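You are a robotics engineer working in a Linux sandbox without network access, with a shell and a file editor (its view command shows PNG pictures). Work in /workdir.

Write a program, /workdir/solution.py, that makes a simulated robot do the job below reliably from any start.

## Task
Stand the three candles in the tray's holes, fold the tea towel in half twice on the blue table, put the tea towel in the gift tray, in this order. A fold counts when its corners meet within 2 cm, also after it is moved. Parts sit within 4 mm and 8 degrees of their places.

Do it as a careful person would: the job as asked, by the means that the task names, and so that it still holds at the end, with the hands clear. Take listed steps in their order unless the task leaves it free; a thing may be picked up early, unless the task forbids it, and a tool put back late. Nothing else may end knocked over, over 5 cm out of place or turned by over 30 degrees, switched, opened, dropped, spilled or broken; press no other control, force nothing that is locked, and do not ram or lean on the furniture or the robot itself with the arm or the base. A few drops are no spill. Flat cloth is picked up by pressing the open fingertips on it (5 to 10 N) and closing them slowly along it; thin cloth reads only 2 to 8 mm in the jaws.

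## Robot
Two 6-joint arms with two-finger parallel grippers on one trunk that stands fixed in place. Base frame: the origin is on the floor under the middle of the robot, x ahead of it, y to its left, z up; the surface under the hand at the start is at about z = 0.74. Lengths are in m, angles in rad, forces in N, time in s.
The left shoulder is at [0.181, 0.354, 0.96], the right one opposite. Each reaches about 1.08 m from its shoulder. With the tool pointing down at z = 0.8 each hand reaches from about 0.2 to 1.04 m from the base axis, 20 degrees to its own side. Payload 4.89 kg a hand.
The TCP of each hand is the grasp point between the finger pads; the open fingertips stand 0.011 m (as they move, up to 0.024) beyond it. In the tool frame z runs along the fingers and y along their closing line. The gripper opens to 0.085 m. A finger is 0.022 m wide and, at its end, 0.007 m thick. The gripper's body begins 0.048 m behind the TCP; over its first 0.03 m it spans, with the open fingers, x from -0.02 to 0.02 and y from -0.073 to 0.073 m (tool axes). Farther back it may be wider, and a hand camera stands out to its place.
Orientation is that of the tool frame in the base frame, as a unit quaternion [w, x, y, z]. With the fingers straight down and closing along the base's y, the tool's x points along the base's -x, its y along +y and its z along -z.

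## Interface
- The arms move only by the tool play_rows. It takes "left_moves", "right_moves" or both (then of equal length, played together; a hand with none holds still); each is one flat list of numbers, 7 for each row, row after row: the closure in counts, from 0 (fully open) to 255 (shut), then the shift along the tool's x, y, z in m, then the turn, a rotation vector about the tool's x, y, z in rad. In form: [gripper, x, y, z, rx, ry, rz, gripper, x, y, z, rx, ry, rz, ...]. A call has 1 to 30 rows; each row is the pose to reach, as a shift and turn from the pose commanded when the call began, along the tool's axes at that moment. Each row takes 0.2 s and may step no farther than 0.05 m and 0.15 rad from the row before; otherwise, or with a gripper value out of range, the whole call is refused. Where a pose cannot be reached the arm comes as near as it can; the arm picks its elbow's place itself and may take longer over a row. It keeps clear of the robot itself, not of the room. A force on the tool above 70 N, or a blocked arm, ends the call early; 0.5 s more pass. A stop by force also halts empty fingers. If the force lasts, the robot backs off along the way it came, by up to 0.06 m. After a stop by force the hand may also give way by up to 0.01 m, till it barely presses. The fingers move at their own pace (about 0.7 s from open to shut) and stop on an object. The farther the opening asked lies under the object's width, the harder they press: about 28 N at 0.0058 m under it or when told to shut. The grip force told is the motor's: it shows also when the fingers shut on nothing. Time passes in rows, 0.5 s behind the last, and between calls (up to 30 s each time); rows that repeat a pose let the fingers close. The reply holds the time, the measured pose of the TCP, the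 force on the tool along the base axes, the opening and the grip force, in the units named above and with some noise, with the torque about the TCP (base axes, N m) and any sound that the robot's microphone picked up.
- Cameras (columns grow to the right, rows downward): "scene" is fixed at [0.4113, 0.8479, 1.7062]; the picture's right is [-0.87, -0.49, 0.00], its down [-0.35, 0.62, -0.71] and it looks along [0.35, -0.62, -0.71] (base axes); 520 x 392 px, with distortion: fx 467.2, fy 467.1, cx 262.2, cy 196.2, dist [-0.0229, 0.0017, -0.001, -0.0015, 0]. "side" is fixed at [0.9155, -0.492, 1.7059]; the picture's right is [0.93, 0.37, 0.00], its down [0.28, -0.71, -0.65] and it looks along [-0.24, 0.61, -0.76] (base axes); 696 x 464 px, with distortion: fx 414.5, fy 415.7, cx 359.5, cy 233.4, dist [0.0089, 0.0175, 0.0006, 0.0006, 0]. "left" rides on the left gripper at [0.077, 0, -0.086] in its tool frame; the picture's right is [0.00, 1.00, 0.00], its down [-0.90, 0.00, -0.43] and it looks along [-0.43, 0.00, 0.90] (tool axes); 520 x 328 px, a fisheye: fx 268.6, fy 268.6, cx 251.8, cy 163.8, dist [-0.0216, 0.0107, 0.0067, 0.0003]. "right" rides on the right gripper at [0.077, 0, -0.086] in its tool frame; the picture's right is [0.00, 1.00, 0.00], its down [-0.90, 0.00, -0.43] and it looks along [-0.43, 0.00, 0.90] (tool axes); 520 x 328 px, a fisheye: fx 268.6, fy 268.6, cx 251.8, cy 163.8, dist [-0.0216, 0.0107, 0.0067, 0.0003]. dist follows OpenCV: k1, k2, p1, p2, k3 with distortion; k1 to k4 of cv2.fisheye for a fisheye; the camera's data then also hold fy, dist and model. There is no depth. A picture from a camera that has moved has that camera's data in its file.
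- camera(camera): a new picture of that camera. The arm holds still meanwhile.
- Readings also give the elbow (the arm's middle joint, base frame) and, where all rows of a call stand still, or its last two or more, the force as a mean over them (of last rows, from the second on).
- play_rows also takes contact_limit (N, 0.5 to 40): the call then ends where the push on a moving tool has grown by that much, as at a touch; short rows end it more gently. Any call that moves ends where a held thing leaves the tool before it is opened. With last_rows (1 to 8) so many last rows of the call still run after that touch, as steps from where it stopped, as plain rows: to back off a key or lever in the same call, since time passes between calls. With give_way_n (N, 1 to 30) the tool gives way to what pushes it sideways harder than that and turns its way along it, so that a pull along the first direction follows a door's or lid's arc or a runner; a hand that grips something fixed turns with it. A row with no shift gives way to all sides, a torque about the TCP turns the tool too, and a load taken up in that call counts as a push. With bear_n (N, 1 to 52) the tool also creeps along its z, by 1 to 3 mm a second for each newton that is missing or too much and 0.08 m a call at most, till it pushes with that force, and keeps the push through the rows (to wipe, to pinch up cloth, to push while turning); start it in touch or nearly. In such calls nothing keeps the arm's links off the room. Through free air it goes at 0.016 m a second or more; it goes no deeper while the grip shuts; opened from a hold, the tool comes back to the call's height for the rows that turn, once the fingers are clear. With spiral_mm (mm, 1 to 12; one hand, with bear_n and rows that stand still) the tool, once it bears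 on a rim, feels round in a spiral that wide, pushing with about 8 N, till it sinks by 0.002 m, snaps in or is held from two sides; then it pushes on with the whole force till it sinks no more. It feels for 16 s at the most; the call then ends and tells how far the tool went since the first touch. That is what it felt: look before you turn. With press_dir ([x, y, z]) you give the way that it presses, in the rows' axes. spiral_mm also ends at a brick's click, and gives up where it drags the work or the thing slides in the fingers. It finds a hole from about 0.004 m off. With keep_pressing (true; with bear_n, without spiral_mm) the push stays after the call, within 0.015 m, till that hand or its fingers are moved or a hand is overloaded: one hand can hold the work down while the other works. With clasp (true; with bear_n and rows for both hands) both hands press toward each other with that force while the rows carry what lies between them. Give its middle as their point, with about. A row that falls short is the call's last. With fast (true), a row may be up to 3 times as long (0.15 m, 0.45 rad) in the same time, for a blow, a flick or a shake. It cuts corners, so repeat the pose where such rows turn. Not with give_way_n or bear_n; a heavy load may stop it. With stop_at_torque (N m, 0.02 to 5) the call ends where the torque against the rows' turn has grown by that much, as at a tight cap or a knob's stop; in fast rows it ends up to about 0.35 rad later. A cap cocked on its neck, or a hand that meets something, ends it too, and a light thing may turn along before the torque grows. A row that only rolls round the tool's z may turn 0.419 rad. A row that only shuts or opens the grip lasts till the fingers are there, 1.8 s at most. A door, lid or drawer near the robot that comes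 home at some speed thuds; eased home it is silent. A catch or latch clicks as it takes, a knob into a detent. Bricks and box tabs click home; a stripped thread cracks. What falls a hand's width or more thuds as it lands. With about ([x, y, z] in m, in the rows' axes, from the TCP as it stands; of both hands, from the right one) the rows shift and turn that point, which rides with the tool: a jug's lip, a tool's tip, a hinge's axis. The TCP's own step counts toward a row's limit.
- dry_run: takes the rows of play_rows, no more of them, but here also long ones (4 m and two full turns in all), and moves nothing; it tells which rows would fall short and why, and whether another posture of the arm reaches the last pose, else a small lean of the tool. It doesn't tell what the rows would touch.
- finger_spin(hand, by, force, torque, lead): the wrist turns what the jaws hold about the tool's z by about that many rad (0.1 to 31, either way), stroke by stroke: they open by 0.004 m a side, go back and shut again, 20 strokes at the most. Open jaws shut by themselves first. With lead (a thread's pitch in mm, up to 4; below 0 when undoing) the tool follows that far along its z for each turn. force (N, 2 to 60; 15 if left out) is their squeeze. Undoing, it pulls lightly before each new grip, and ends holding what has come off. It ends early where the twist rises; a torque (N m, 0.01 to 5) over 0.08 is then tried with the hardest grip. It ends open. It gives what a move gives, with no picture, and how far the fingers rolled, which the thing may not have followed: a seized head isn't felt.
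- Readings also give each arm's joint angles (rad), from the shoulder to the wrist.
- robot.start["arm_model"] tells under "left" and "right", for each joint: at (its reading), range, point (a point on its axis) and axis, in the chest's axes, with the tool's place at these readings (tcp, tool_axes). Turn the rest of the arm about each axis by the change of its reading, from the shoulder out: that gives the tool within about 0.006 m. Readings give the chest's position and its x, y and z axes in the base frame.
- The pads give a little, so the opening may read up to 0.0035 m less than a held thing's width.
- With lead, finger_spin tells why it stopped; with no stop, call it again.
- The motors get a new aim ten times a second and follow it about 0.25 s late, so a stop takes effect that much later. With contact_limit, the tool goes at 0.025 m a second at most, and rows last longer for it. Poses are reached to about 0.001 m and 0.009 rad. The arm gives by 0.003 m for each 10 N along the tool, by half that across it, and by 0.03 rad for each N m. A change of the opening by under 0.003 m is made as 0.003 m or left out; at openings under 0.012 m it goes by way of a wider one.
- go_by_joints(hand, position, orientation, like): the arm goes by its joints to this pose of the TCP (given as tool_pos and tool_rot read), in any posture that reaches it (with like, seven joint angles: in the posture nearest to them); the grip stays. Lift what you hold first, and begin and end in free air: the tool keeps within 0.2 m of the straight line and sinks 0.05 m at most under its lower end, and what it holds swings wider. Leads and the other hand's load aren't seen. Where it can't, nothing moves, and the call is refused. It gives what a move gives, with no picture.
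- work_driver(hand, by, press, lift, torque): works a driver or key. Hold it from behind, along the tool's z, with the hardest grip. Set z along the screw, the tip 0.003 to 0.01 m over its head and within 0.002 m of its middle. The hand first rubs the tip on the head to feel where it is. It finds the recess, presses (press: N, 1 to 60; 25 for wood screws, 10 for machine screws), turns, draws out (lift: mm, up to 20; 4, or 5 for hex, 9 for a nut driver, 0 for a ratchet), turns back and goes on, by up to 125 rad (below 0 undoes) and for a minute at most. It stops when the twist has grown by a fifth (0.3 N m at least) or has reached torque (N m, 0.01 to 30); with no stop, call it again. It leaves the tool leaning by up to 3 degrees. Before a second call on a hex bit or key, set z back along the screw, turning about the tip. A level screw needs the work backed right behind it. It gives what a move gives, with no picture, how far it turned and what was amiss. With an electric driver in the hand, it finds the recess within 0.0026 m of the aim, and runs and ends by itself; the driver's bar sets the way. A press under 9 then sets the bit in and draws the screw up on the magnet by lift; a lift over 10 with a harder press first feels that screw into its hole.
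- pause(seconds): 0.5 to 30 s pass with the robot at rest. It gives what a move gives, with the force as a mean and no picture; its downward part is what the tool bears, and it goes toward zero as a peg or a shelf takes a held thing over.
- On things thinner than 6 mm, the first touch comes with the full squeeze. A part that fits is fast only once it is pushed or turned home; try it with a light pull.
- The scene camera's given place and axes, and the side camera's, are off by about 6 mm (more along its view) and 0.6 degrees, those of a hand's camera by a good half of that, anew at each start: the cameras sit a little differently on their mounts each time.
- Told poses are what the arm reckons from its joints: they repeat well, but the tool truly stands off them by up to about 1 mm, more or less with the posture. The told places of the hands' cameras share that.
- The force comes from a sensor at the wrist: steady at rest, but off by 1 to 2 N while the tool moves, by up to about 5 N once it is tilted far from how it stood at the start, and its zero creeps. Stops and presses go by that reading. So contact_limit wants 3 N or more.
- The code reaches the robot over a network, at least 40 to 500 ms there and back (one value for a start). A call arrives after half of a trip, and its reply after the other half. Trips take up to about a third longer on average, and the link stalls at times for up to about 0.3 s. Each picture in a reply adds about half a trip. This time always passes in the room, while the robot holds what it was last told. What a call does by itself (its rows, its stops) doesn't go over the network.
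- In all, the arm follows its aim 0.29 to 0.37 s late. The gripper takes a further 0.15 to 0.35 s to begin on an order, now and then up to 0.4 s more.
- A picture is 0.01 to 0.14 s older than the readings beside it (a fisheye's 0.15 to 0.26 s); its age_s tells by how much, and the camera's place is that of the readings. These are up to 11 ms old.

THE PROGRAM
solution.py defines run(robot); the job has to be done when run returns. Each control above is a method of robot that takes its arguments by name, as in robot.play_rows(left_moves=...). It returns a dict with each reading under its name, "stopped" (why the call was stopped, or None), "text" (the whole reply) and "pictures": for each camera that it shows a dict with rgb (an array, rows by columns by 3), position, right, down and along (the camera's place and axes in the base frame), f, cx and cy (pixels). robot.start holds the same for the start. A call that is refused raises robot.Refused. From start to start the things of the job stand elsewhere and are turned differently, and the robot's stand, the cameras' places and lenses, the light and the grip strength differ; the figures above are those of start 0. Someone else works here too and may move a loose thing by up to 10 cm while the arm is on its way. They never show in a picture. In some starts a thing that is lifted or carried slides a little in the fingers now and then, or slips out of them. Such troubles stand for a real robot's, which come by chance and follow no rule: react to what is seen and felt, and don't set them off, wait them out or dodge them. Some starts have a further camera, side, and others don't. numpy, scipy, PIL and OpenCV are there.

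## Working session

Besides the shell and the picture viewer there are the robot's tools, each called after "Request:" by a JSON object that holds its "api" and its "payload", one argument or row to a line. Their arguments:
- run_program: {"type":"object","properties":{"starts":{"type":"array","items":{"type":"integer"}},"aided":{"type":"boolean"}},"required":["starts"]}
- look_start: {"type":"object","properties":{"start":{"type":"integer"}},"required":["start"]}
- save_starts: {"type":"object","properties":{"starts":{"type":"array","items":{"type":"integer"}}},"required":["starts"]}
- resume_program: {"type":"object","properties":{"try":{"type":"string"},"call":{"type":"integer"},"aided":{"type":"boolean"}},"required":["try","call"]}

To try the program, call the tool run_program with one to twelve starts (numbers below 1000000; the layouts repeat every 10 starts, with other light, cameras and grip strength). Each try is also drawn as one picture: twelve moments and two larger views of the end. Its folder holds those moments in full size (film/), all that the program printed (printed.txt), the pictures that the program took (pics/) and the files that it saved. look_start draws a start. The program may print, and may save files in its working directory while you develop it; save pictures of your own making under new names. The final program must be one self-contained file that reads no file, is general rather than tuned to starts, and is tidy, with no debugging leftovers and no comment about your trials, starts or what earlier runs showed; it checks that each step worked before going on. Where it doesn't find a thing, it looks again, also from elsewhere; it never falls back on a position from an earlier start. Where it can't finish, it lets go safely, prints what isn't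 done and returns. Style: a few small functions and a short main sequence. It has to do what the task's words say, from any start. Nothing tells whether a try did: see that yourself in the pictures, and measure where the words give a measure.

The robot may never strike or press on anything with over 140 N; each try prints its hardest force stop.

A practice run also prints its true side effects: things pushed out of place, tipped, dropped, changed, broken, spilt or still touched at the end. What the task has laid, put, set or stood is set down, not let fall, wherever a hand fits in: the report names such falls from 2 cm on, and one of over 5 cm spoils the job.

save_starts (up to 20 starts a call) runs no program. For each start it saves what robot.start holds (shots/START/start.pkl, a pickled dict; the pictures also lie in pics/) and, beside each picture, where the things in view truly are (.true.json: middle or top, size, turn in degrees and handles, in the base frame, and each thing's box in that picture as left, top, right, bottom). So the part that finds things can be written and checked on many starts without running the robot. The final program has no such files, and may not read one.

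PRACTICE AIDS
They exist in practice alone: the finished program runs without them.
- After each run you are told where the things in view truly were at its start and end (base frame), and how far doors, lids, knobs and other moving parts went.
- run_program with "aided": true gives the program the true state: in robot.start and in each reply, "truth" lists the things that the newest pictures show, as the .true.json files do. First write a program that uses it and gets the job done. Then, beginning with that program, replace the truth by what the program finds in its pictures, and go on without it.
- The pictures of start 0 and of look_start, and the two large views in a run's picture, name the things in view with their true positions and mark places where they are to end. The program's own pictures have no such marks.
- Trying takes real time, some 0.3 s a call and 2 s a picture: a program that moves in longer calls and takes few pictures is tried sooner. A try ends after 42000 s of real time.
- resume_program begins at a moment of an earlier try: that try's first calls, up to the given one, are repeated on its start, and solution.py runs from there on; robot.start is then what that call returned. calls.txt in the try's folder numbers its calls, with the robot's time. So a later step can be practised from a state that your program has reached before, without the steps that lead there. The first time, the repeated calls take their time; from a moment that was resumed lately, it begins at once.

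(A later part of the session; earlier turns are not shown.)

```bash
cd /workdir && cat src/fold1.py src/fold2.py src/exp.py
```

```text
def depth_at(cloth, edge, u):
    """How far the cloth reaches from its straight edge at this place."""
    return 0.02 + cloth.extent(edge.at(u, 0.02), edge.deep)


def end_at(cloth, edge, sign, v):
    """The point of the towel's short edge on this side that is this far from its straight long edge."""
    return edge.at(sign * (0.15 + cloth.extent(edge.at(sign * 0.15, v), sign * edge.left)), v)


def flat_edge(cloth):
    """The straight long edge of the towel if it lies flat, with its stripes in view, but for the opposite hem."""
    edge = cloth.long_edge()
    if edge is None or depth_at(cloth, edge, 0) < 0.255:
        return None
    insets = np.arange(0.004, 0.058, 0.002)
    for sign, v in itertools.product((1, -1), (0.06, 0.12, 0.16, 0.2, 0.24)):
        end = end_at(cloth, edge, sign, v)
        red = cloth.at(cloth.red, end - sign * np.outer(insets, edge.left))
        if (abs(sign * edge.uv(end)[0] - TOWEL_LENGTH / 2) > 0.035 or red.sum() < 4
                or abs(red @ insets / red.sum() - np.mean(STRIPES) - 0.002) > 0.008):
            return None
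    return edge


def middle_grips(arms, scene, cloth):
    """By hand, the poses that pinch the middles of the short edges; None unless the towel lies flat and within reach."""
    if not (edge := flat_edge(cloth)):
        return None
    signs = max((dict(zip(HANDS, order)) for order in ((1, -1), (-1, 1))),
                key=lambda signs: arm_gap({hand: edge.at(sign * 0.23, 0.18) for hand, sign in signs.items()}))
    arms.tag = "flat"  # dev
    cloth = see_closer(arms, scene, cloth, {hand: edge.at(sign * 0.22, 0.1) for hand, sign in signs.items()})
    closer = cloth.long_edge()
    if closer and closer.deep @ edge.deep > 0.99:
        edge = closer
    corners = {hand: edge.at(sign * TOWEL_LENGTH / 2, 0) for hand, sign in signs.items()}
    ends = {hand: corner + TOWEL_WIDTH / 2 * unit(end_at(cloth, edge, signs[hand], TOWEL_WIDTH / 2) - corner)
            for hand, corner in corners.items()}
    crease = unit(ends["left"] - ends["right"])
    poses = {hand: crease_grip(hand, ends[hand] - SIDE[hand] * 0.016 * crease, crease) for hand in HANDS}
    arms.log(f"FLAT {bool(closer)} ends {[np.round(1000 * edge.uv(e)) for e in ends.values()]} true {np.round(1000 * edge.uv(cloth_truth(arms))).astype(int).tolist()} off {[np.round(1000 * edge.uv(fingertips(e))) for e in poses.values()]}")  # dev
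    return poses if all(abs(edge.deep @ (fingertips(poses[hand]) - ends[hand])) < 0.003 for hand in HANDS) else None


def fold_lengthwise(arms, scene, poses):
    """Lifts the flat towel by the middles of its short edges and lays it down doubled. Returns the lane."""
    pinch(arms, poses, 0.055)
    length, slack = TOWEL_WIDTH / 2 - 0.005, np.linalg.norm(hand_gap(arms)) - 0.006
    lane = find_lane(scene, length, TOWEL_LENGTH, {hand: SIDE[hand] * slack / 2 for hand in HANDS},
                     [("right", 0, -0.07)], heading(across(hand_gap(arms))))
    arms.log(f"fold1 {lane.info}")  # dev
    yaws = {hand: turned(pose[3], lane.left) for hand, pose in poses.items()}
    lift(arms, {hand: lane.at(u, 0.03 - length) for hand, u in lane.holds.items()}, length + 0.05, yaws)
    gap = stretch(arms, TOWEL_LENGTH + 0.01) or slack
    lane.holds = {hand: np.sign(u) * (gap - 0.005) / 2 for hand, u in lane.holds.items()}
    arms.robot.pause(seconds=1)
    lay(arms, lane, lane.way(0.003, length / 2), yaws)
    release(arms, dict.fromkeys(HANDS, 0.005 * lane.deep))
    return lane


def strip_edge(cloth, crease_side):
    """A frame at the middle of the open edge of the once folded towel, v towards its crease."""
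    middle, along, _, _ = bounding_box(cloth.points)
    box = Frame(middle, across(along) * np.sign(across(along) @ crease_side))
    left, right = (box.at(u, -cloth.extent(box.at(u, 0), -box.deep)) for u in (0.2, -0.2))
    edge = Frame((left + right) / 2, across(right - left))
    left, right = (cloth.extent(edge.at(0, 0.05), sign * edge.left) for sign in (1, -1))
    return Frame(edge.at((left - right) / 2, 0), edge.deep)


def see_strip(arms, scene, lane):
    """The open edge of the towel that was folded once in this lane, and its depth; None if the layers don't match."""
    targets = {hand: at_height(lane.at(0.17 * np.sign(u), -0.09), TABLE_Z) for hand, u in lane.holds.items()}
    arms.tag = "strip"  # dev
    cloth = Cloth(scene, look_at(arms, targets, 0.36, slant=0.15, offset=0.2))
    if cloth.share < 0.4:
        return None
    edge = strip_edge(cloth, lane.deep)
    depths = np.array([depth_at(cloth, edge, u) for u in (-0.21, -0.15, -0.07, 0.07, 0.15, 0.21)])
    length = 2 * cloth.extent(edge.at(0, 0.05), edge.left)
    report(arms, "strip", edge)  # dev
    arms.log(f"STRIP depths {np.round(1000 * depths).astype(int).tolist()} length {length:.3f} corners {[round(float(k.likeness), 2) for k in cloth.corners]}")  # dev
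    if depths.max() > 0.1855 or depths.min() < 0.163 or depths[[0, -1]].min() < 0.169 or not 0.488 < length < 0.505:
        return None
    return edge, depths[2:4].mean()


PACKET_LENGTH, PACKET_WIDTH = TOWEL_LENGTH / 2, TOWEL_WIDTH / 2
SETBACK = 0.005  # the upper half is folded this much short: it creeps forward when the packet is turned over
OVERHANG = 0.032  # how far the packet juts out beyond the brink to be taken

# Ways of the right hand's fingertips: v, height and lean towards v; in the brink's frame, the last two in the tray's.
FOLD_WAY = [(0.05, 0.28, -0.6), (-0.06, 0.29, -1.1), (-0.06, 0.028, -1.1), (0.02, 0.028, -1.1), (0.1, 0.028, -1.1),
            (0.205, 0.028, -0.55), (0.255, 0.008, -0.3)]
TAKE_WAY = [(-0.06, 0.13, 0.4), (-0.07, -0.001, 0.9), (-0.004, -0.001, 0.9)]
UP_WAY = [(0, 0.03, 0.9), (0.08, 0.2, 0.9), (0.08, 0.31, 0.7)]
DOWN_WAY = [(-0.3, 0.31, 0.5), (-0.41, 0.31, 0.5), (-0.41, 0.225, 0.5), (-0.3, 0.19, 0.3), (-0.2, 0.11, 0.1), (-0.12, 0.04, 0),
            (-0.095, 0.017, -0.1)]
OFF_WAY = [(-0.085, 0.03, -0.05), (-0.085, 0.1, 0)]


def leaning(frame, u, v, height, lean):
    """The right hand's shut fingertips at this place, closing along v and pointing along it as the arm allows."""
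    leans = sorted(np.arange(-22, 23) / 20, key=lambda other: abs(other - lean))
    poses = [tip_pose(frame.at(u, v), height, frame.yaw - np.pi / 2, 0, other) for other in leans]
    return next((pose for pose in poses if spare_reach("right", pose) > 0.01), poses[0])


def follow(arms, frame, way, u=0.0, speed=0.15):
    arms.move({"right": [leaning(frame, u, *point) for point in way]}, speed, cloth=True)


def find_brink(scene):
    """A frame on the table's near edge, at the free place where the right hand leans best."""
    def cost(brink):
        poses = [(leaning(brink, 0, v, height, lean), lean) for v, height, lean in FOLD_WAY + TAKE_WAY]
        return sum(abs(pose[5] - lean) + 3 * (spare_reach("right", pose) < 0.01) for pose, lean in poses)

    brinks = [Frame(scene.table.at(u, 0.01), scene.table.deep) for u in np.arange(-0.4, 0.41, 0.025)]
    return min(brinks, key=lambda brink: cost(brink) + 0.1 * distance_to("right", brink.origin)
               - 100 * min(free_margin(scene, brink.grid((-0.1, 0.11), (0, 0.31), 0.1)).min(), 0))


def raise_ridge(arms, pose):
    """Pinches the first crease under this pose and lets go: a ridge of both layers stays standing."""
    pinch(arms, {"right": pose}, 0.055)
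    arms.move({"right": [raised(pose, pose[2] + 0.008)] * 2}, cloth=True)
    arms.grip({"right": 0.04})
    arms.move({"right": [raised(pose, pose[2] + 0.045)]})


def clasp(arms, pose, opening=0.04):
    """Shuts the fingers on a ridge that stands under this pose, without touching the cloth beside it."""
    def at(width):
        return raised(pose, pose[2] - finger_retreat(width))

    arms.move({"right": [raised(pose, arms.aim["right"][2]), at(opening)]}, jaws={"right": opening})
    arms.play({"right": [(at(share * opening), max(share - 0.3, 0) * opening) for share in (1, 0.65, 0.3, 0, 0)]})
    arms.log(f"clasped {opening}", "right")  # dev


def fold_across(arms, edge, depth, brink):
    """Lifts the strip by a ridge across its middle and draws it over the brink, which lays it down doubled.
    Returns on which side its corners then lie (1: left, -1: right), or None if the fingers missed the ridge."""
    side = np.sign(towards(crease_grip("right", edge.at(0, depth), edge.deep)[3]) @ edge.deep)
    raise_ridge(arms, crease_grip("right", edge.at(-side * SETBACK / 2, depth - 0.018), edge.deep))
    clasp(arms, reach_tip("right", edge.at(-side * SETBACK / 2, depth / 2 + 0.003), 0.006, arms.aim["right"][3], roll=0))
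    snap(arms, "clasp", edge)  # dev
    if arms.width("right") < 0.0015:
        release(arms, {"right": (0, 0)})
        return None
    lift(arms, {"right": brink.at(0, 0.06)}, 0.28, {"right": brink.yaw - np.pi / 2})
    follow(arms, brink, FOLD_WAY, speed=0.2)
    release(arms, {"right": 0.004 * brink.deep}, 0.03)
    return side


def see_packet(arms, scene, frame, v):
    """The towel as it shows from straight above this place."""
    return Cloth(scene, look_at(arms, {"right": at_height(frame.at(0, v), TABLE_Z)}, 0.36, frame.yaw, 0.0, 0.2))


def packet_tail(cloth, ahead):
    """A frame at the middle of the twice folded towel's end, v into the cloth and roughly along `ahead`."""
    middle, along, _, _ = bounding_box(cloth.points)
    box = Frame(middle, along * np.sign(along @ ahead))
    return Frame(box.at(0, -cloth.extent(middle, -box.deep)), box.deep)


def packet_misfit(cloth):
    """Roughly how far the layers of the twice folded towel are out of line, from the size of its outline."""
    if not 0.2 < cloth.share < 0.34:
        return np.inf
    _, _, length, width = bounding_box(cloth.points)
    cloth.dev = f"box {1000 * length:.0f} x {1000 * width:.0f} fill {len(cloth.points) * cloth.STEP ** 2 / length / width:.3f}"  # dev
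    return 2 * np.hypot(max(length - PACKET_LENGTH - 0.004, 0), max(width - PACKET_WIDTH - 0.002, 0))


def true_brink(view, brink):
    """This frame, moved to just inside of where the table's edge shows in a view from above."""
    blue = view.sample(view.blue(), at_height(brink.grid((-0.12, 0.13), (-0.0215, 0), 0.001), TABLE_Z)) > 0.5
    return Frame(brink.at(0, 0.0115 - 0.001 * np.median(blue.sum(axis=0))), brink.deep)


def slide_to_brink(arms, tail, brink):
    """Draws the packet along the table with the open fingertips till its open end juts out over the edge."""
    yaw = brink.yaw - np.pi / 2
    press_on(arms, {"right": tip_pose(tail.at(0, 0.135), 0.004 - finger_retreat(0.08), yaw + wrap(tail.yaw - brink.yaw))}, 0.08)
    end = pose_at((*brink.at(0, 0.135 - OVERHANG), arms.aim["right"][2]), yaw)
    arms.move({"right": [np.r_[arms.aim["right"][:3], end[3:]], end, end]}, 0.1)
    arms.move({"right": [raised(end, end[2] + 0.07)]})


def take_packet(arms, brink, u):
    """Shuts the fingers on the jutting end. Returns whether just the four layers are between them."""
    go(arms, {"right": leaning(brink, u, *TAKE_WAY[0])})
    follow(arms, brink, TAKE_WAY[1:], u, 0.2)
    arms.grip({"right": 0}, 5)
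    arms.log(f"TAKEN {u:.3f}", "right")  # dev
    return 0.003 < arms.width("right") < 0.005


def lay_in_tray(arms, tray, brink, u):
    """Lifts the held packet and draws it over the tray's near rim, so that it lies down turned over."""
    follow(arms, brink, UP_WAY, u)
    follow(arms, tray, DOWN_WAY, u)
    arms.log("laid", "right")  # dev
    side_look(arms, "held", tray)  # dev
    arms.grip({"right": 0.022})
    follow(arms, tray, OFF_WAY, u, 0.1)cat: src/exp.py: No such file or directory
```

```bash
cd /workdir && cat exp.py devhead.py src/towelsee.py
```

```text
def inspect(arms, scene, frame, v, tag, corner):
    arms.tag = tag
    cloth = see_packet(arms, scene, frame, v)
    if not arms.thing("tea towel"):
        side_look(arms, "x")
    true = report(arms, tag, frame)
    misfit = packet_misfit(cloth)
    arms.log(f"MISFIT {1000 * misfit:.0f} {getattr(cloth, 'dev', cloth.share)}")
    apart = 9 if true is None or misfit > 1 else spatial.distance.pdist(true).max()
    if apart < 0.05:
        arms.tag = "close " + tag
        look_at(arms, {"right": at_height(frame.at(*corner), TABLE_Z)}, 0.2, frame.yaw, 0.0, 0.25)
    return cloth, apart


def pack(arms, scene, brink, side, offset):
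    cloth, apart = inspect(arms, scene, brink, 0.1, "packet", (0.04 * side, 0.04))
    if apart > 0.032:
        return
    tail, edge = packet_tail(cloth, brink.deep), true_brink(cloth.views[0], brink)
    arms.log(f"!VARIANT {offset} side {side} {np.sign(tail.uv(cloth_truth(arms))[:, 0].mean())} brink {1000 * brink.uv(edge.origin)[1]:.0f} {edge.origin} leans {[round(leaning(scene.tray, 0, *p)[5], 2) for p in DOWN_WAY]}")
    slide_to_brink(arms, tail, edge)
    side_look(arms, "slid", edge)
    arms.tag = "holes"
    sight_holes(arms, scene)
    take_packet(arms, edge, side * offset)
    if arms.width("right") < 0.001:
        arms.grip({"right": 0.06})
        follow(arms, edge, TAKE_WAY[1::-1])
        return
    lay_in_tray(arms, scene.tray, edge, side * offset)
    inspect(arms, scene, scene.tray, -0.2, "tray", (0.04 * side, -0.1))
    arms.log(f"TRAY {[x.get('middle', x.get('top')) for x in arms.thing('gift tray')]} {scene.tray.origin}")


def run(robot):
    arms = Arms(robot)
    rng = np.random.default_rng(int(abs(robot.start["pictures"]["scene"]["position"][0]) * 1e4))
    scene = find_scene(arms)
    arms.log(f"CANDLES {place_candles(arms, scene)}")
    brink, history, attempt = find_brink(scene), [[]], 0
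    for n in range(30):
        with contextlib.suppress(Stuck):
            arms.tag = f"s{n}"
            if arms.readings["clock"] > 700:
                return
            cloth = see_towel(arms, scene, attempt)
            if not arms.thing("tea towel"):
                side_look(arms, "x")
            cloth.true = report(arms, f"s{n}")
            arms.log(f"share {cloth.share:.2f} corners {[round(float(k.likeness), 2) for k in cloth.corners]}")
            if poses := middle_grips(arms, scene, cloth):
                strip = see_strip(arms, scene, fold_lengthwise(arms, scene, poses))
                if strip and (side := fold_across(arms, *strip, brink)):
                    pack(arms, scene, brink, side, float(rng.choice([0.004, 0.016])))
                history = [[]]
            elif arms.readings["clock"] > 660:
                return
            else:
                history.append(open_out(arms, scene, cloth, history) if cloth.share > 0.05 else [])
                attempt += not history[-1]


def cloth_truth(arms):
    return np.array(arms.thing("tea towel")[0]["own_corners"])


def report(arms, tag, frame=None):
    if not arms.thing("tea towel"):
        return None
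    t = arms.thing("tea towel")[0]
    c = np.array(t["own_corners"])
    apart = np.linalg.norm(c[:, None] - c, axis=-1)
    if frame is not None:
        c[:, :2] = frame.uv(c); c[:, 2] -= CLOTH_Z
    arms.log(f"== {tag}: {np.round(c * 1000).astype(int).tolist()} open {t['lies_open']} top {t['top_z']} pairs {np.sort(np.round(1000 * apart[np.triu_indices(4, 1)]).astype(int)).tolist()}")
    return np.array(t["own_corners"])


def see(arms, scene, tag, frame=None):
    arms.tag = tag
    cloth = see_towel(arms, scene)
    if not arms.thing("tea towel"):
        side_look(arms, "x")
    cloth.true = report(arms, tag, frame)
    return cloth


def side_look(arms, tag, frame=None):
    arms.truth = arms.robot.camera(camera="scene").get("truth") or arms.truth
    arms.calls += 1
    report(arms, tag, frame)



def resumed(robot):
    robot.start = {**robot.pause(seconds=0.5), "pictures": {}}
    arms = Arms(robot)
    here = arms.pose("right")
    key = min(SCENES, key=lambda k: np.linalg.norm(np.array(SCENES[k]["right"]) - here[:3]) + abs(SCENES[k]["clock"] - arms.readings["clock"]))
    p = SCENES[key]
    table = Frame(*p["table"][:2]); table.length, table.depth = p["table"][2:]
    scene = Scene(table, Frame(*p["tray"]))
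    scene.fixtures = spatial.KDTree(np.array(p["back"] + [(9, 9)]))
    arms.rest = {hand: rest_pose(hand, bearing(hand, table.at(SIDE[hand] * table.length / 2, 0))) for hand in HANDS}
    back = np.array(p["back"])
    pickle.dump(dict(table=vars(scene.table), tray=vars(scene.tray), back=back), open("scene.pkl", "wb"))
    arms.log(f"resumed {key}")
    return arms, scene, p



def snap(arms, tag, frame=None, hand="right"):
    arms.tag = tag
    arms.look(hand)
    if not arms.thing("tea towel"):
        side_look(arms, tag, frame)
    else:
        report(arms, tag, frame)


TOWEL_LENGTH, TOWEL_WIDTH = 0.494, 0.354
STRIPES = (0.021, 0.038)  # from the short edges


class Corner:
    """A corner of the towel, with the directions in which its long and its short edge leave it."""

    def __init__(self, place, long, short, likeness, flat=True):
        self.place, self.long, self.short, self.likeness, self.flat = place, long, short, likeness, flat
        self.inward = unit(long + short)


def blunt_corner(place, inward, likeness):
    return Corner(place, unit(inward + across(inward)), unit(inward - across(inward)), likeness, flat=False)


def colour_map(view, points):
    """How much warmer, redder and yellower than the bare table these points look."""
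    colours = np.array([view.sample(view.excess(*pair), points) for pair in ("rb", "rg", "gb")])
    bare = colours[0] < -0.08
    return colours - (np.median(colours[:, bare], axis=1)[:, None, None] if bare.any() else 0)


class Cloth:
    """The towel as it shows from above, put together from the nearest of the views at each place."""

    STEP = 0.002

    def __init__(self, scene, views):
        self.table, self.views, self.grid = scene.table, views, table_grid(scene.table, self.STEP, 0.012)
        floor = on_tray_floor(scene.tray, self.grid)
        points = np.dstack([self.grid, np.where(floor, TRAY_FLOOR, TABLE_Z) + 0.003])
        nearness = np.array([view.sample(view.clear, points) / np.sum((points - view.position) ** 2, axis=-1)
                             for view in views])
        best = nearness.argmax(axis=0)
        self.rgb = np.choose(best[..., None], [view.sample(view.rgb, points) for view in views])  # dev
        warmth, red, yellow = np.choose(best, [colour_map(view, points) for view in views])
        covered = (nearness.max(axis=0) > 0.5) & (np.maximum(warmth / 0.225, red / 0.2) > 0.55)
        wooden = np.abs(yellow - 0.28) < 0.12
        covered &= ~in_tray(scene.tray, self.grid, 0.025) | (floor & ~wooden)
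        covered[covered] = scene.fixtures.query(self.grid[covered], distance_upper_bound=0.02)[0] > 0.01
        inside = ndimage.binary_fill_holes(largest(opened(covered, 1)))
        warmth, red = (image - np.median(image[inside | ~inside.any()]) for image in (warmth, red))
        self.mask, self.red = np.float32(inside), np.float32(np.clip(red / 0.14, 0, 1))
        self.printed = self.mask * ((warmth > 0.12) | (red > 0.09))
        self.points, self.rim = self.grid[inside], self.grid[inside & ~ndimage.binary_erosion(inside)]
        self.share = len(self.points) * self.STEP ** 2 / (TOWEL_LENGTH * TOWEL_WIDTH)
        self.corners = self.find_corners() if len(self.points) else []

    def at(self, image, xy):
        """The values of one of this map's images at these places."""
        u, v = np.moveaxis(self.table.uv(xy) - self.table.uv(self.grid[0, 0]), -1, 0) / self.STEP
        return ndimage.map_coordinates(image, [v, u], order=1)

    def extent(self, start, direction):
        """How far the cloth goes on from start in this direction."""
        lines = Frame(start, direction).grid((-0.015, 0.016), (0.0005, 0.5), 0.001)
        return 0.001 * np.median(self.at(self.mask, lines).sum(axis=0))

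    def corner_likeness(self, places, long, short):
        """From 0 to 1: how well the outline and the stripes fit corners that lie flat."""
        def mean(image, a, b):
            a, b = (np.ravel(values)[:, None, None] for values in np.meshgrid(a, b))
            return self.at(image, places + a * long + b * short).mean(axis=0)

        along, stripes = np.linspace(0.005, 0.055, 6), np.array(STRIPES)
        edges = [mean(self.mask, *inner) - mean(self.mask, *outer)
                 for inner, outer in (((0.004, along), (-0.004, along)), ((along, 0.004), (along, -0.004)))]
        gaps = np.array([0.01, stripes.mean(), 0.049])
        striped = np.max([mean(self.red, stripes + off, along) - mean(self.red, gaps + off, along)
                          for off in (-0.002, 0, 0.002)], axis=0)
        return (edges[0] + edges[1] + 2 * striped) / 4

    def find_corners(self):
        """The corners that lie flat and free, clearest first."""
        tips = self.rim[self.at(cv2.blur(self.mask, (15, 15)), self.rim) < 0.42]
        inward = heading((self.at(self.mask, tips[:, None] + circle(0.025)) @ circle(1)).T)
        found = []
        for turn, side in itertools.product(np.radians(np.arange(-15, 16, 5)), (np.pi / 4, -np.pi / 4)):
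            long, short = towards(inward + turn - side).T, towards(inward + turn + side).T
            places = tips - 0.001 * (long + short)
            found += [Corner(*fit) for fit in zip(places, long, short, self.corner_likeness(places, long, short)) if fit[3] > 0.7]
        corners = []
        for corner in sorted(found, key=lambda corner: -corner.likeness):
            if all(np.linalg.norm(corner.place - other.place) > 0.03 for other in corners):
                corners.append(corner)
        return corners

    def handles(self):
        """The corners; then the places where the outline juts out: the sharper and more striped, the likelier."""
        kernel = np.float32(disc(0.04 / self.STEP))
        cover = self.at(cv2.filter2D(self.mask, -1, kernel / kernel.sum()), self.rim)
        stripes = self.grid[self.mask * cv2.morphologyEx(self.red, cv2.MORPH_TOPHAT, disc(3)) > 0.4]
        handles = list(self.corners)
        for share, place in sorted(zip(cover, self.rim), key=lambda entry: entry[0]):
            if share < 0.44 and all(np.linalg.norm(place - handle.place) > 0.045 for handle in handles):
                inward = unit(self.points[np.linalg.norm(self.points - place, axis=1) < 0.05].mean(axis=0) - place + 1e-9)
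                striped = min(np.sum(np.linalg.norm(stripes - place, axis=1) < 0.05) / 40, 1)
                handles.append(blunt_corner(place, inward, 0.35 * min((0.5 - share) / 0.25, 1) + 0.25 * striped))
        return handles

    def overlaid(self, corner):
        """Higher where another layer lies across this corner's edges: its print shows in the long edge's
        plain margin, and it hides the stripes."""
        def cost(slant):
            def mean(image, insets, length):
                a, b = (values[..., None] for values in np.meshgrid(np.arange(0.05, length, 0.004), insets))
                return self.at(image, corner.place + a * corner.long + (b + slant * a) * corner.short).mean()

            outline = mean(self.mask, 0.004, 0.11) - mean(self.mask, -0.004, 0.11)
            return mean(self.printed, [0.004, 0.008, 0.012], 0.36) + 0.1 * (1 - outline)

        a, b = (values[..., None] for values in np.meshgrid(np.arange(0.005, 0.07, 0.002), np.arange(0.05, 0.3, 0.004)))
        striped = self.at(self.red, corner.place + a * corner.long + b * corner.short).max(axis=1) > 0.5
        return min(map(cost, np.arange(-0.14, 0.15, 0.02))) - 0.15 * striped.mean()

    def far_end(self, corner, handles):
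        """The handle at the other end of this corner's long edge, or None. Where the towel lies open but for that
        end, it is a place on the edge short of the tucked part, so that this can drop open."""
        end = corner.place + (TOWEL_LENGTH - 0.025) * corner.long
        other = min(handles, key=lambda handle: np.linalg.norm(handle.place - end))
        if np.linalg.norm(other.place - end) > 0.11:
            return None
        inside = corner.place + ((other.place - corner.place) @ corner.long - 0.05) * corner.long + 0.06 * corner.short
        inset = self.extent(inside, -corner.short)
        if other.flat or self.share < 0.62 or abs(inset - 0.06) > 0.03:
            return other
        return Corner(inside - inset * corner.short, -corner.long, corner.short, other.likeness)

    def long_edges(self):
        """Pairs of handles at the ends of a long edge, those that lie most freely first."""
        handles = self.handles()
        pairs = [(corner, other) for corner in self.corners if (other := self.far_end(corner, handles))]
        return sorted(pairs, key=lambda pair: self.overlaid(pair[0]) - 0.1 * pair[1].likeness)

    def long_edge(self):
        """A frame at the middle of a long edge that lies straight between two corners, v into the cloth; or None."""
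        for first, second in itertools.combinations(self.corners, 2):
            span = second.place - first.place
            if (abs(np.linalg.norm(span) - TOWEL_LENGTH) < 0.02 and first.short @ second.short > 0.9
                    and min(first.long @ unit(span), -second.long @ unit(span)) > 0.95):
                return Frame(first.place + span / 2, across(span) * np.sign(across(span) @ first.short))
        return None
```

```bash
cd /workdir && cat src/scene.py; sed -n 1,80p src/candles.py
```

```text
CANDLE_RADIUS, CANDLE_HEIGHT = 0.022, 0.071
TRAY_FLOOR, INSERT_TOP, TRAY_RIM = TABLE_Z + 0.005, TABLE_Z + 0.025, TABLE_Z + 0.04
HOLE_RADIUS, HOLE_PITCH = 0.023, 0.074


class Frame:
    """Plane coordinates: v runs along `deep`, and u to the left of it."""

    def __init__(self, origin, deep):
        self.origin, self.deep, self.left = np.array(origin, float), unit(deep), across(unit(deep))
        self.yaw = heading(deep)

    def at(self, u, v):
        return self.origin + np.multiply.outer(u, self.left) + np.multiply.outer(v, self.deep)

    def uv(self, xy):
        return (np.asarray(xy)[..., :2] - self.origin) @ np.array([self.left, self.deep]).T

    def grid(self, u_range, v_range, step):
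        return self.at(*np.meshgrid(np.arange(*u_range, step), np.arange(*v_range, step)))


def disc(radius):
    """A round kernel with this radius in pixels."""
    size = 2 * int(round(radius)) + 1
    return cv2.getStructuringElement(cv2.MORPH_ELLIPSE, (size, size))


def opened(mask, radius):
    return cv2.morphologyEx(mask.astype(np.uint8), cv2.MORPH_OPEN, disc(radius)) > 0


def closed(mask, radius):
    return cv2.morphologyEx(mask.astype(np.uint8), cv2.MORPH_CLOSE, disc(radius)) > 0


def largest(mask):
    labels, count = ndimage.label(mask)
    return labels == 1 + np.bincount(labels.ravel(), minlength=2)[1:].argmax()


def bounding_box(points):
    """Middle, direction of the long side, length and width of the smallest rectangle round these points."""
    corners = cv2.boxPoints(cv2.minAreaRect(np.float32(points))).astype(float)
    short, long = sorted((corners[1] - corners[0], corners[2] - corners[1]), key=np.linalg.norm)
    return corners.mean(axis=0), unit(long + 1e-9), np.linalg.norm(long), np.linalg.norm(short)


def table_points(views):
    """The places in the table's plane that show the blue top."""
    grid = Frame((0, 0), (1, 0)).grid((-1.6, 1.6), (-0.6, 1.6), 0.005)
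    blue = np.max([view.sample(view.blue(), at_height(grid, TABLE_Z)) for view in views], axis=0)
    return grid[largest(opened(blue > 0.5, 3))]


def find_table(views):
    """A frame at the middle of the table's near edge, or None."""
    points = table_points(views)
    if len(points) < 8000:
        return None
    middle, lengthwise, length, depth = bounding_box(points)
    deep = across(lengthwise) * np.sign(across(lengthwise) @ middle)
    table = Frame(middle - deep * depth / 2, deep)
    table.length, table.depth = length, depth
    return table


def table_grid(table, step, margin=0.0):
    return table.grid((-table.length / 2 + margin, table.length / 2 - margin), (margin, table.depth - margin), step)


def find_tray(view, table):
    """A frame at the middle hole of the insert, with the open part of the tray towards -v; or None."""
    grid = table_grid(table, 0.002)
    pink = opened(view.sample(view.pink(), at_height(grid, INSERT_TOP)) > 0.6, 2)
    insert = largest(closed(pink, 8)) & pink
    if insert.sum() < 1200:
        return None
    middle, row, length, width = bounding_box(grid[insert])
    if not (0.2 < length < 0.26 and 0.055 < width < 0.13):
        return None
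    sides = [Frame(middle, sign * across(row)) for sign in (1, -1)]
    wood = view.excess("g", "b")
    return max(sides, key=lambda tray: view.sample(wood, at_height(tray.grid((-0.08, 0.08), (-0.12, -0.07), 0.01),
                                                                   TRAY_FLOOR)).mean())


def in_tray(tray, xy, margin=0.0):
    u, v = np.moveaxis(tray.uv(xy), -1, 0)
    return (np.abs(u) < 0.118 + margin) & (v < 0.046 + margin) & (v > -0.334 - margin)


def on_tray_floor(tray, xy, margin=0.0):
    u, v = np.moveaxis(tray.uv(xy), -1, 0)
    return (np.abs(u) < 0.11 - margin) & (v < -0.046 - margin) & (v > margin - 0.328)


def tray_in_place(view, tray):
    """Whether the insert's front edge shows where it was, from end to end."""
    def pinkness(v, outside):
        return view.sample(view.pink(), at_height(tray.at(np.linspace(-0.102, 0.102, 30), v), INSERT_TOP), outside)

    view.dev = np.sort(pinkness(-0.031, 1))[1], np.sort(pinkness(-0.06, 0))[-2]  # dev
    return np.sum(pinkness(-0.031, 1) < 0.4) < 2 and np.sum(pinkness(-0.06, 0) > 0.6) < 2


def lid_surround(view):
    """An image that is low on the candles' gold lids and high on the table."""
    return -np.clip(view.excess("r", "b"), -0.15, 0.15) / 0.3


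def is_lid(view, middle, z):
    """Whether an even gold disc shows here."""
    lid = at_height(middle + np.vstack([circle(0.006), circle(0.012), circle(0.017)]), z)
    red, yellow = (view.sample(view.excess(*pair), lid) for pair in ("rg", "gb"))
    return np.mean((np.abs(red - 0.07) < 0.095) & (yellow > 0) & (yellow < 0.42)) > 0.85 and np.mean(yellow > 0.07) > 0.3


def find_candles(view, table, tray):
    """The candles that stand on the table, clearest first."""
    step, top = 0.002, TABLE_Z + CANDLE_HEIGHT
    grid = table.grid((-table.length / 2, table.length / 2), (-0.02, table.depth - 0.12), step)
    surround, blue = lid_surround(view), view.blue()
    radii = np.hypot(*np.mgrid[-14:15, -14:15]) * step
    inner, outer = (np.abs(radii - CANDLE_RADIUS - d) < 0.0015 for d in (-0.003, 0.003))
    rim = cv2.filter2D(view.sample(surround, at_height(grid, top)), -1, outer / outer.sum() - inner / inner.sum())
    peaks = (rim == ndimage.maximum_filter(rim, 31)) & (rim > 0.3) & ~in_tray(tray, grid, 0.01)
    candles = []
    for spot in grid[peaks][np.argsort(-rim[peaks])]:
        middle, _ = fit_disc(view, surround, spot, CANDLE_RADIUS - 0.001, top, 0.004)
        beside = view.sample(blue, at_height(middle + circle(0.031), top)) > 0.5
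        if is_lid(view, middle, top) and (beside & np.roll(beside, len(beside) // 2)).mean() > 0.06:
            candles.append(middle)
    return candles


def find_fallen(view, table, tray):
    """The likeliest candle that lies on its side: how like one it is, its middle and the way to its foot; or None."""
    grid = table_grid(table, 0.003, 0.012)
    amber, blue = view.amber() * view.clear, view.blue()
    glass = opened(view.sample(amber, at_height(grid, TABLE_Z + 1.6 * CANDLE_RADIUS)) > 0.5, 1)
    pale = np.clip(1 - np.abs(view.excess("r", "b")) / 0.2, 0, 1) * (1 - blue) * view.clear
    labels, count = ndimage.label(glass)
    fits = []
    for index in np.argsort(-np.bincount(labels.ravel())[1:])[:4] + 1:
        spot = grid[labels == index].mean(axis=0)
        z = (TRAY_FLOOR if in_tray(tray, spot) else TABLE_Z) + CANDLE_RADIUS

        def likeness(shifts):
            """shifts: x, y and a hundredth of the foot's direction."""
            foot = towards(100 * shifts[:, 2] + turn).T[:, None]
            middle = (spot + shifts[:, :2])[:, None] + offset * foot

            def band(image, lengthwise, sideways, lift):
                a, b = (np.ravel(values)[:, None] for values in np.meshgrid(lengthwise, sideways))
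                points = at_height(middle + a * foot + b * foot[..., ::-1] * [-1, 1], z + lift)
                return view.sample(image, points).mean(axis=1)

            top, whole = ([-0.012, -0.004, 0.004, 0.012], 0.018), np.linspace(-0.028, 0.028, 6)
            return (band(amber, [0.019, 0.025, 0.031], *top) + band(pale, [-0.008, 0, 0.008], *top)
                    + 0.5 * (band(amber, [-0.021], *top) - band(amber, [-0.032], *top))
                    + band(blue, whole, [-0.026, 0.026], 0) - band(blue, whole, [-0.018, 0.018], 0)
                    + 0.5 * (band(blue, [-0.04, 0.04], *top) - band(blue, [-0.032, 0.032], *top)))

        offset = -0.025
        for turn in np.arange(0, 2 * np.pi, 0.6):
            shift, score = best_shift(likeness, 3, 0.008, 7)
            foot = towards(100 * shift[2] + turn)
            fits.append((score, spot + shift[:2] + offset * foot, foot))
    return max(fits, key=lambda fit: fit[0], default=None)


def held_lid_height(view, pose):
    """How high the lid of the candle between the fingers is, from where its far rim shows."""
    heights = pose[2] + np.arange(-0.02, 0.03, 0.001)
    rim = pose[:2] + CANDLE_RADIUS * towards(pose[3])
    gold = view.sample(view.excess("g", "b"), np.column_stack([np.tile(rim, (len(heights), 1)), heights]))
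    return heights[np.cumsum(np.sign(gold - 0.09)).argmax()]


CANDLE_GRIP = CANDLE_HEIGHT - 0.012  # the grasp point above the candle's foot
CLEAR_Z = TABLE_Z + 0.14  # empty fingers pass over everything at this height
FAR_AWAY = (9, 9)
VIEWPOINTS = [(0, 0), (0.12, 0.08), (-0.12, -0.08), (0.08, -0.1)]  # shifts of a survey: to the left, and outwards


class Scene:
    """What is known of the table and the things on it."""

    def __init__(self, table, tray):
        self.table, self.tray = table, tray
        self.candles, self.seated, self.neighbours, self.clutter = [], [], [], np.zeros((0, 2))
        self.fixtures = None

    def room(self, points, ignoring):
        """How far these points are from the things on the table, but for the one at `ignoring`."""
        others = self.clutter[(np.linalg.norm(self.clutter - ignoring, axis=1) > 0.075)
                              & ~in_tray(self.tray, self.clutter, 0.04)]
        rims = [candle + circle(CANDLE_RADIUS) for candle in self.neighbours]
        return spatial.KDTree(np.vstack([others, *rims, *self.seated, FAR_AWAY])).query(points)[0]


def reach_pose(hand, xy, z, most=0.95, turn=0.0):
    """The pose at this point with the least tilt that the arm reaches; None if there is none."""
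    for lean in np.arange(0, most + 0.01, 0.05):
        pose = pose_at((*xy, z), bearing(hand, xy) + turn, lean)
        if spare_reach(hand, pose) > (0.012 if lean < 0.62 else 0.003):
            return pose
    return None


def nearer_hand(xy):
    return min(HANDS, key=lambda hand: distance_to(hand, xy))


def raised(pose, z):
    return np.array([*pose[:2], z, *pose[3:]])


def route(arms, hand, goal):
    """The way of an empty hand to a pose: up first, and down last."""
    here = arms.aim[hand]
    return [within_reach(hand, raised(pose, CLEAR_Z)) for pose in (here, goal) if pose[2] < CLEAR_Z - 0.01] + [goal]


def least_gap(poses, stages):
    """How near the arms come when the hands go from these poses through these stages."""
    gaps = []
    for stage in stages:
        ends = {**poses, **stage}
        gaps.append(arm_gap({hand: np.linspace(poses[hand], ends[hand], 12) for hand in HANDS}).min())
        poses = ends
    return min(gaps)


def go(arms, goals, opening=JAW_SPAN):
    """Takes the empty hands to their poses, or to rest; one after the other where they might meet."""
    poses = {**arms.rest, **goals}
    turns = [[{hand: poses[hand]} for hand in order] for order in itertools.permutations(HANDS)]
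    plans = [[poses], *turns, *([{hand: arms.rest[hand] for hand in last}, first, last] for first, last in turns)]
    for stage in max(plans, key=lambda plan: min(least_gap(arms.aim, plan), 0.25)):
        for _ in range(3):
            arms.move({hand: route(arms, hand, pose) for hand, pose in stage.items()}, jaws=dict.fromkeys(goals, opening))
            if all(np.linalg.norm(arms.pose(hand)[:3] - pose[:3]) < 0.025 for hand, pose in stage.items()):
                break
        else:
            arms.log("STUCK")  # dev
            raise Stuck


def look_at(arms, targets, distance, yaw=None, slant=0.3, offset=0.3):
    """A view of each hand's target from this near, or from as near as the arm gets."""
    def nearest_pose(hand):
        poses = (view_pose(hand, targets[hand], distance + more, yaw, slant, offset) for more in (0, 0.1, 0.2, 0.4))
        return next((pose for pose in poses if pose is not None), arms.rest[hand])

    go(arms, {hand: nearest_pose(hand) for hand in targets})
    return [arms.look(hand) for hand in targets]
```

```bash
cd /workdir; ls sim; ls runs | tail -20
```

```text
MUJOCO_LOG.TXT
a.txt
b.txt
c.txt
run.sh
s0.py
s1.py
s2.py
s3.py
s4.py
sim.py
022_start76
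023_start76
024_start76
025_start76
026_start76
027_start76
028_start76
029_start76
030_start120
030_start121
030_start122
030_start123
030_start124
030_start125
030_start126
030_start127
030_start128
030_start129
030_start130
030_start131
```

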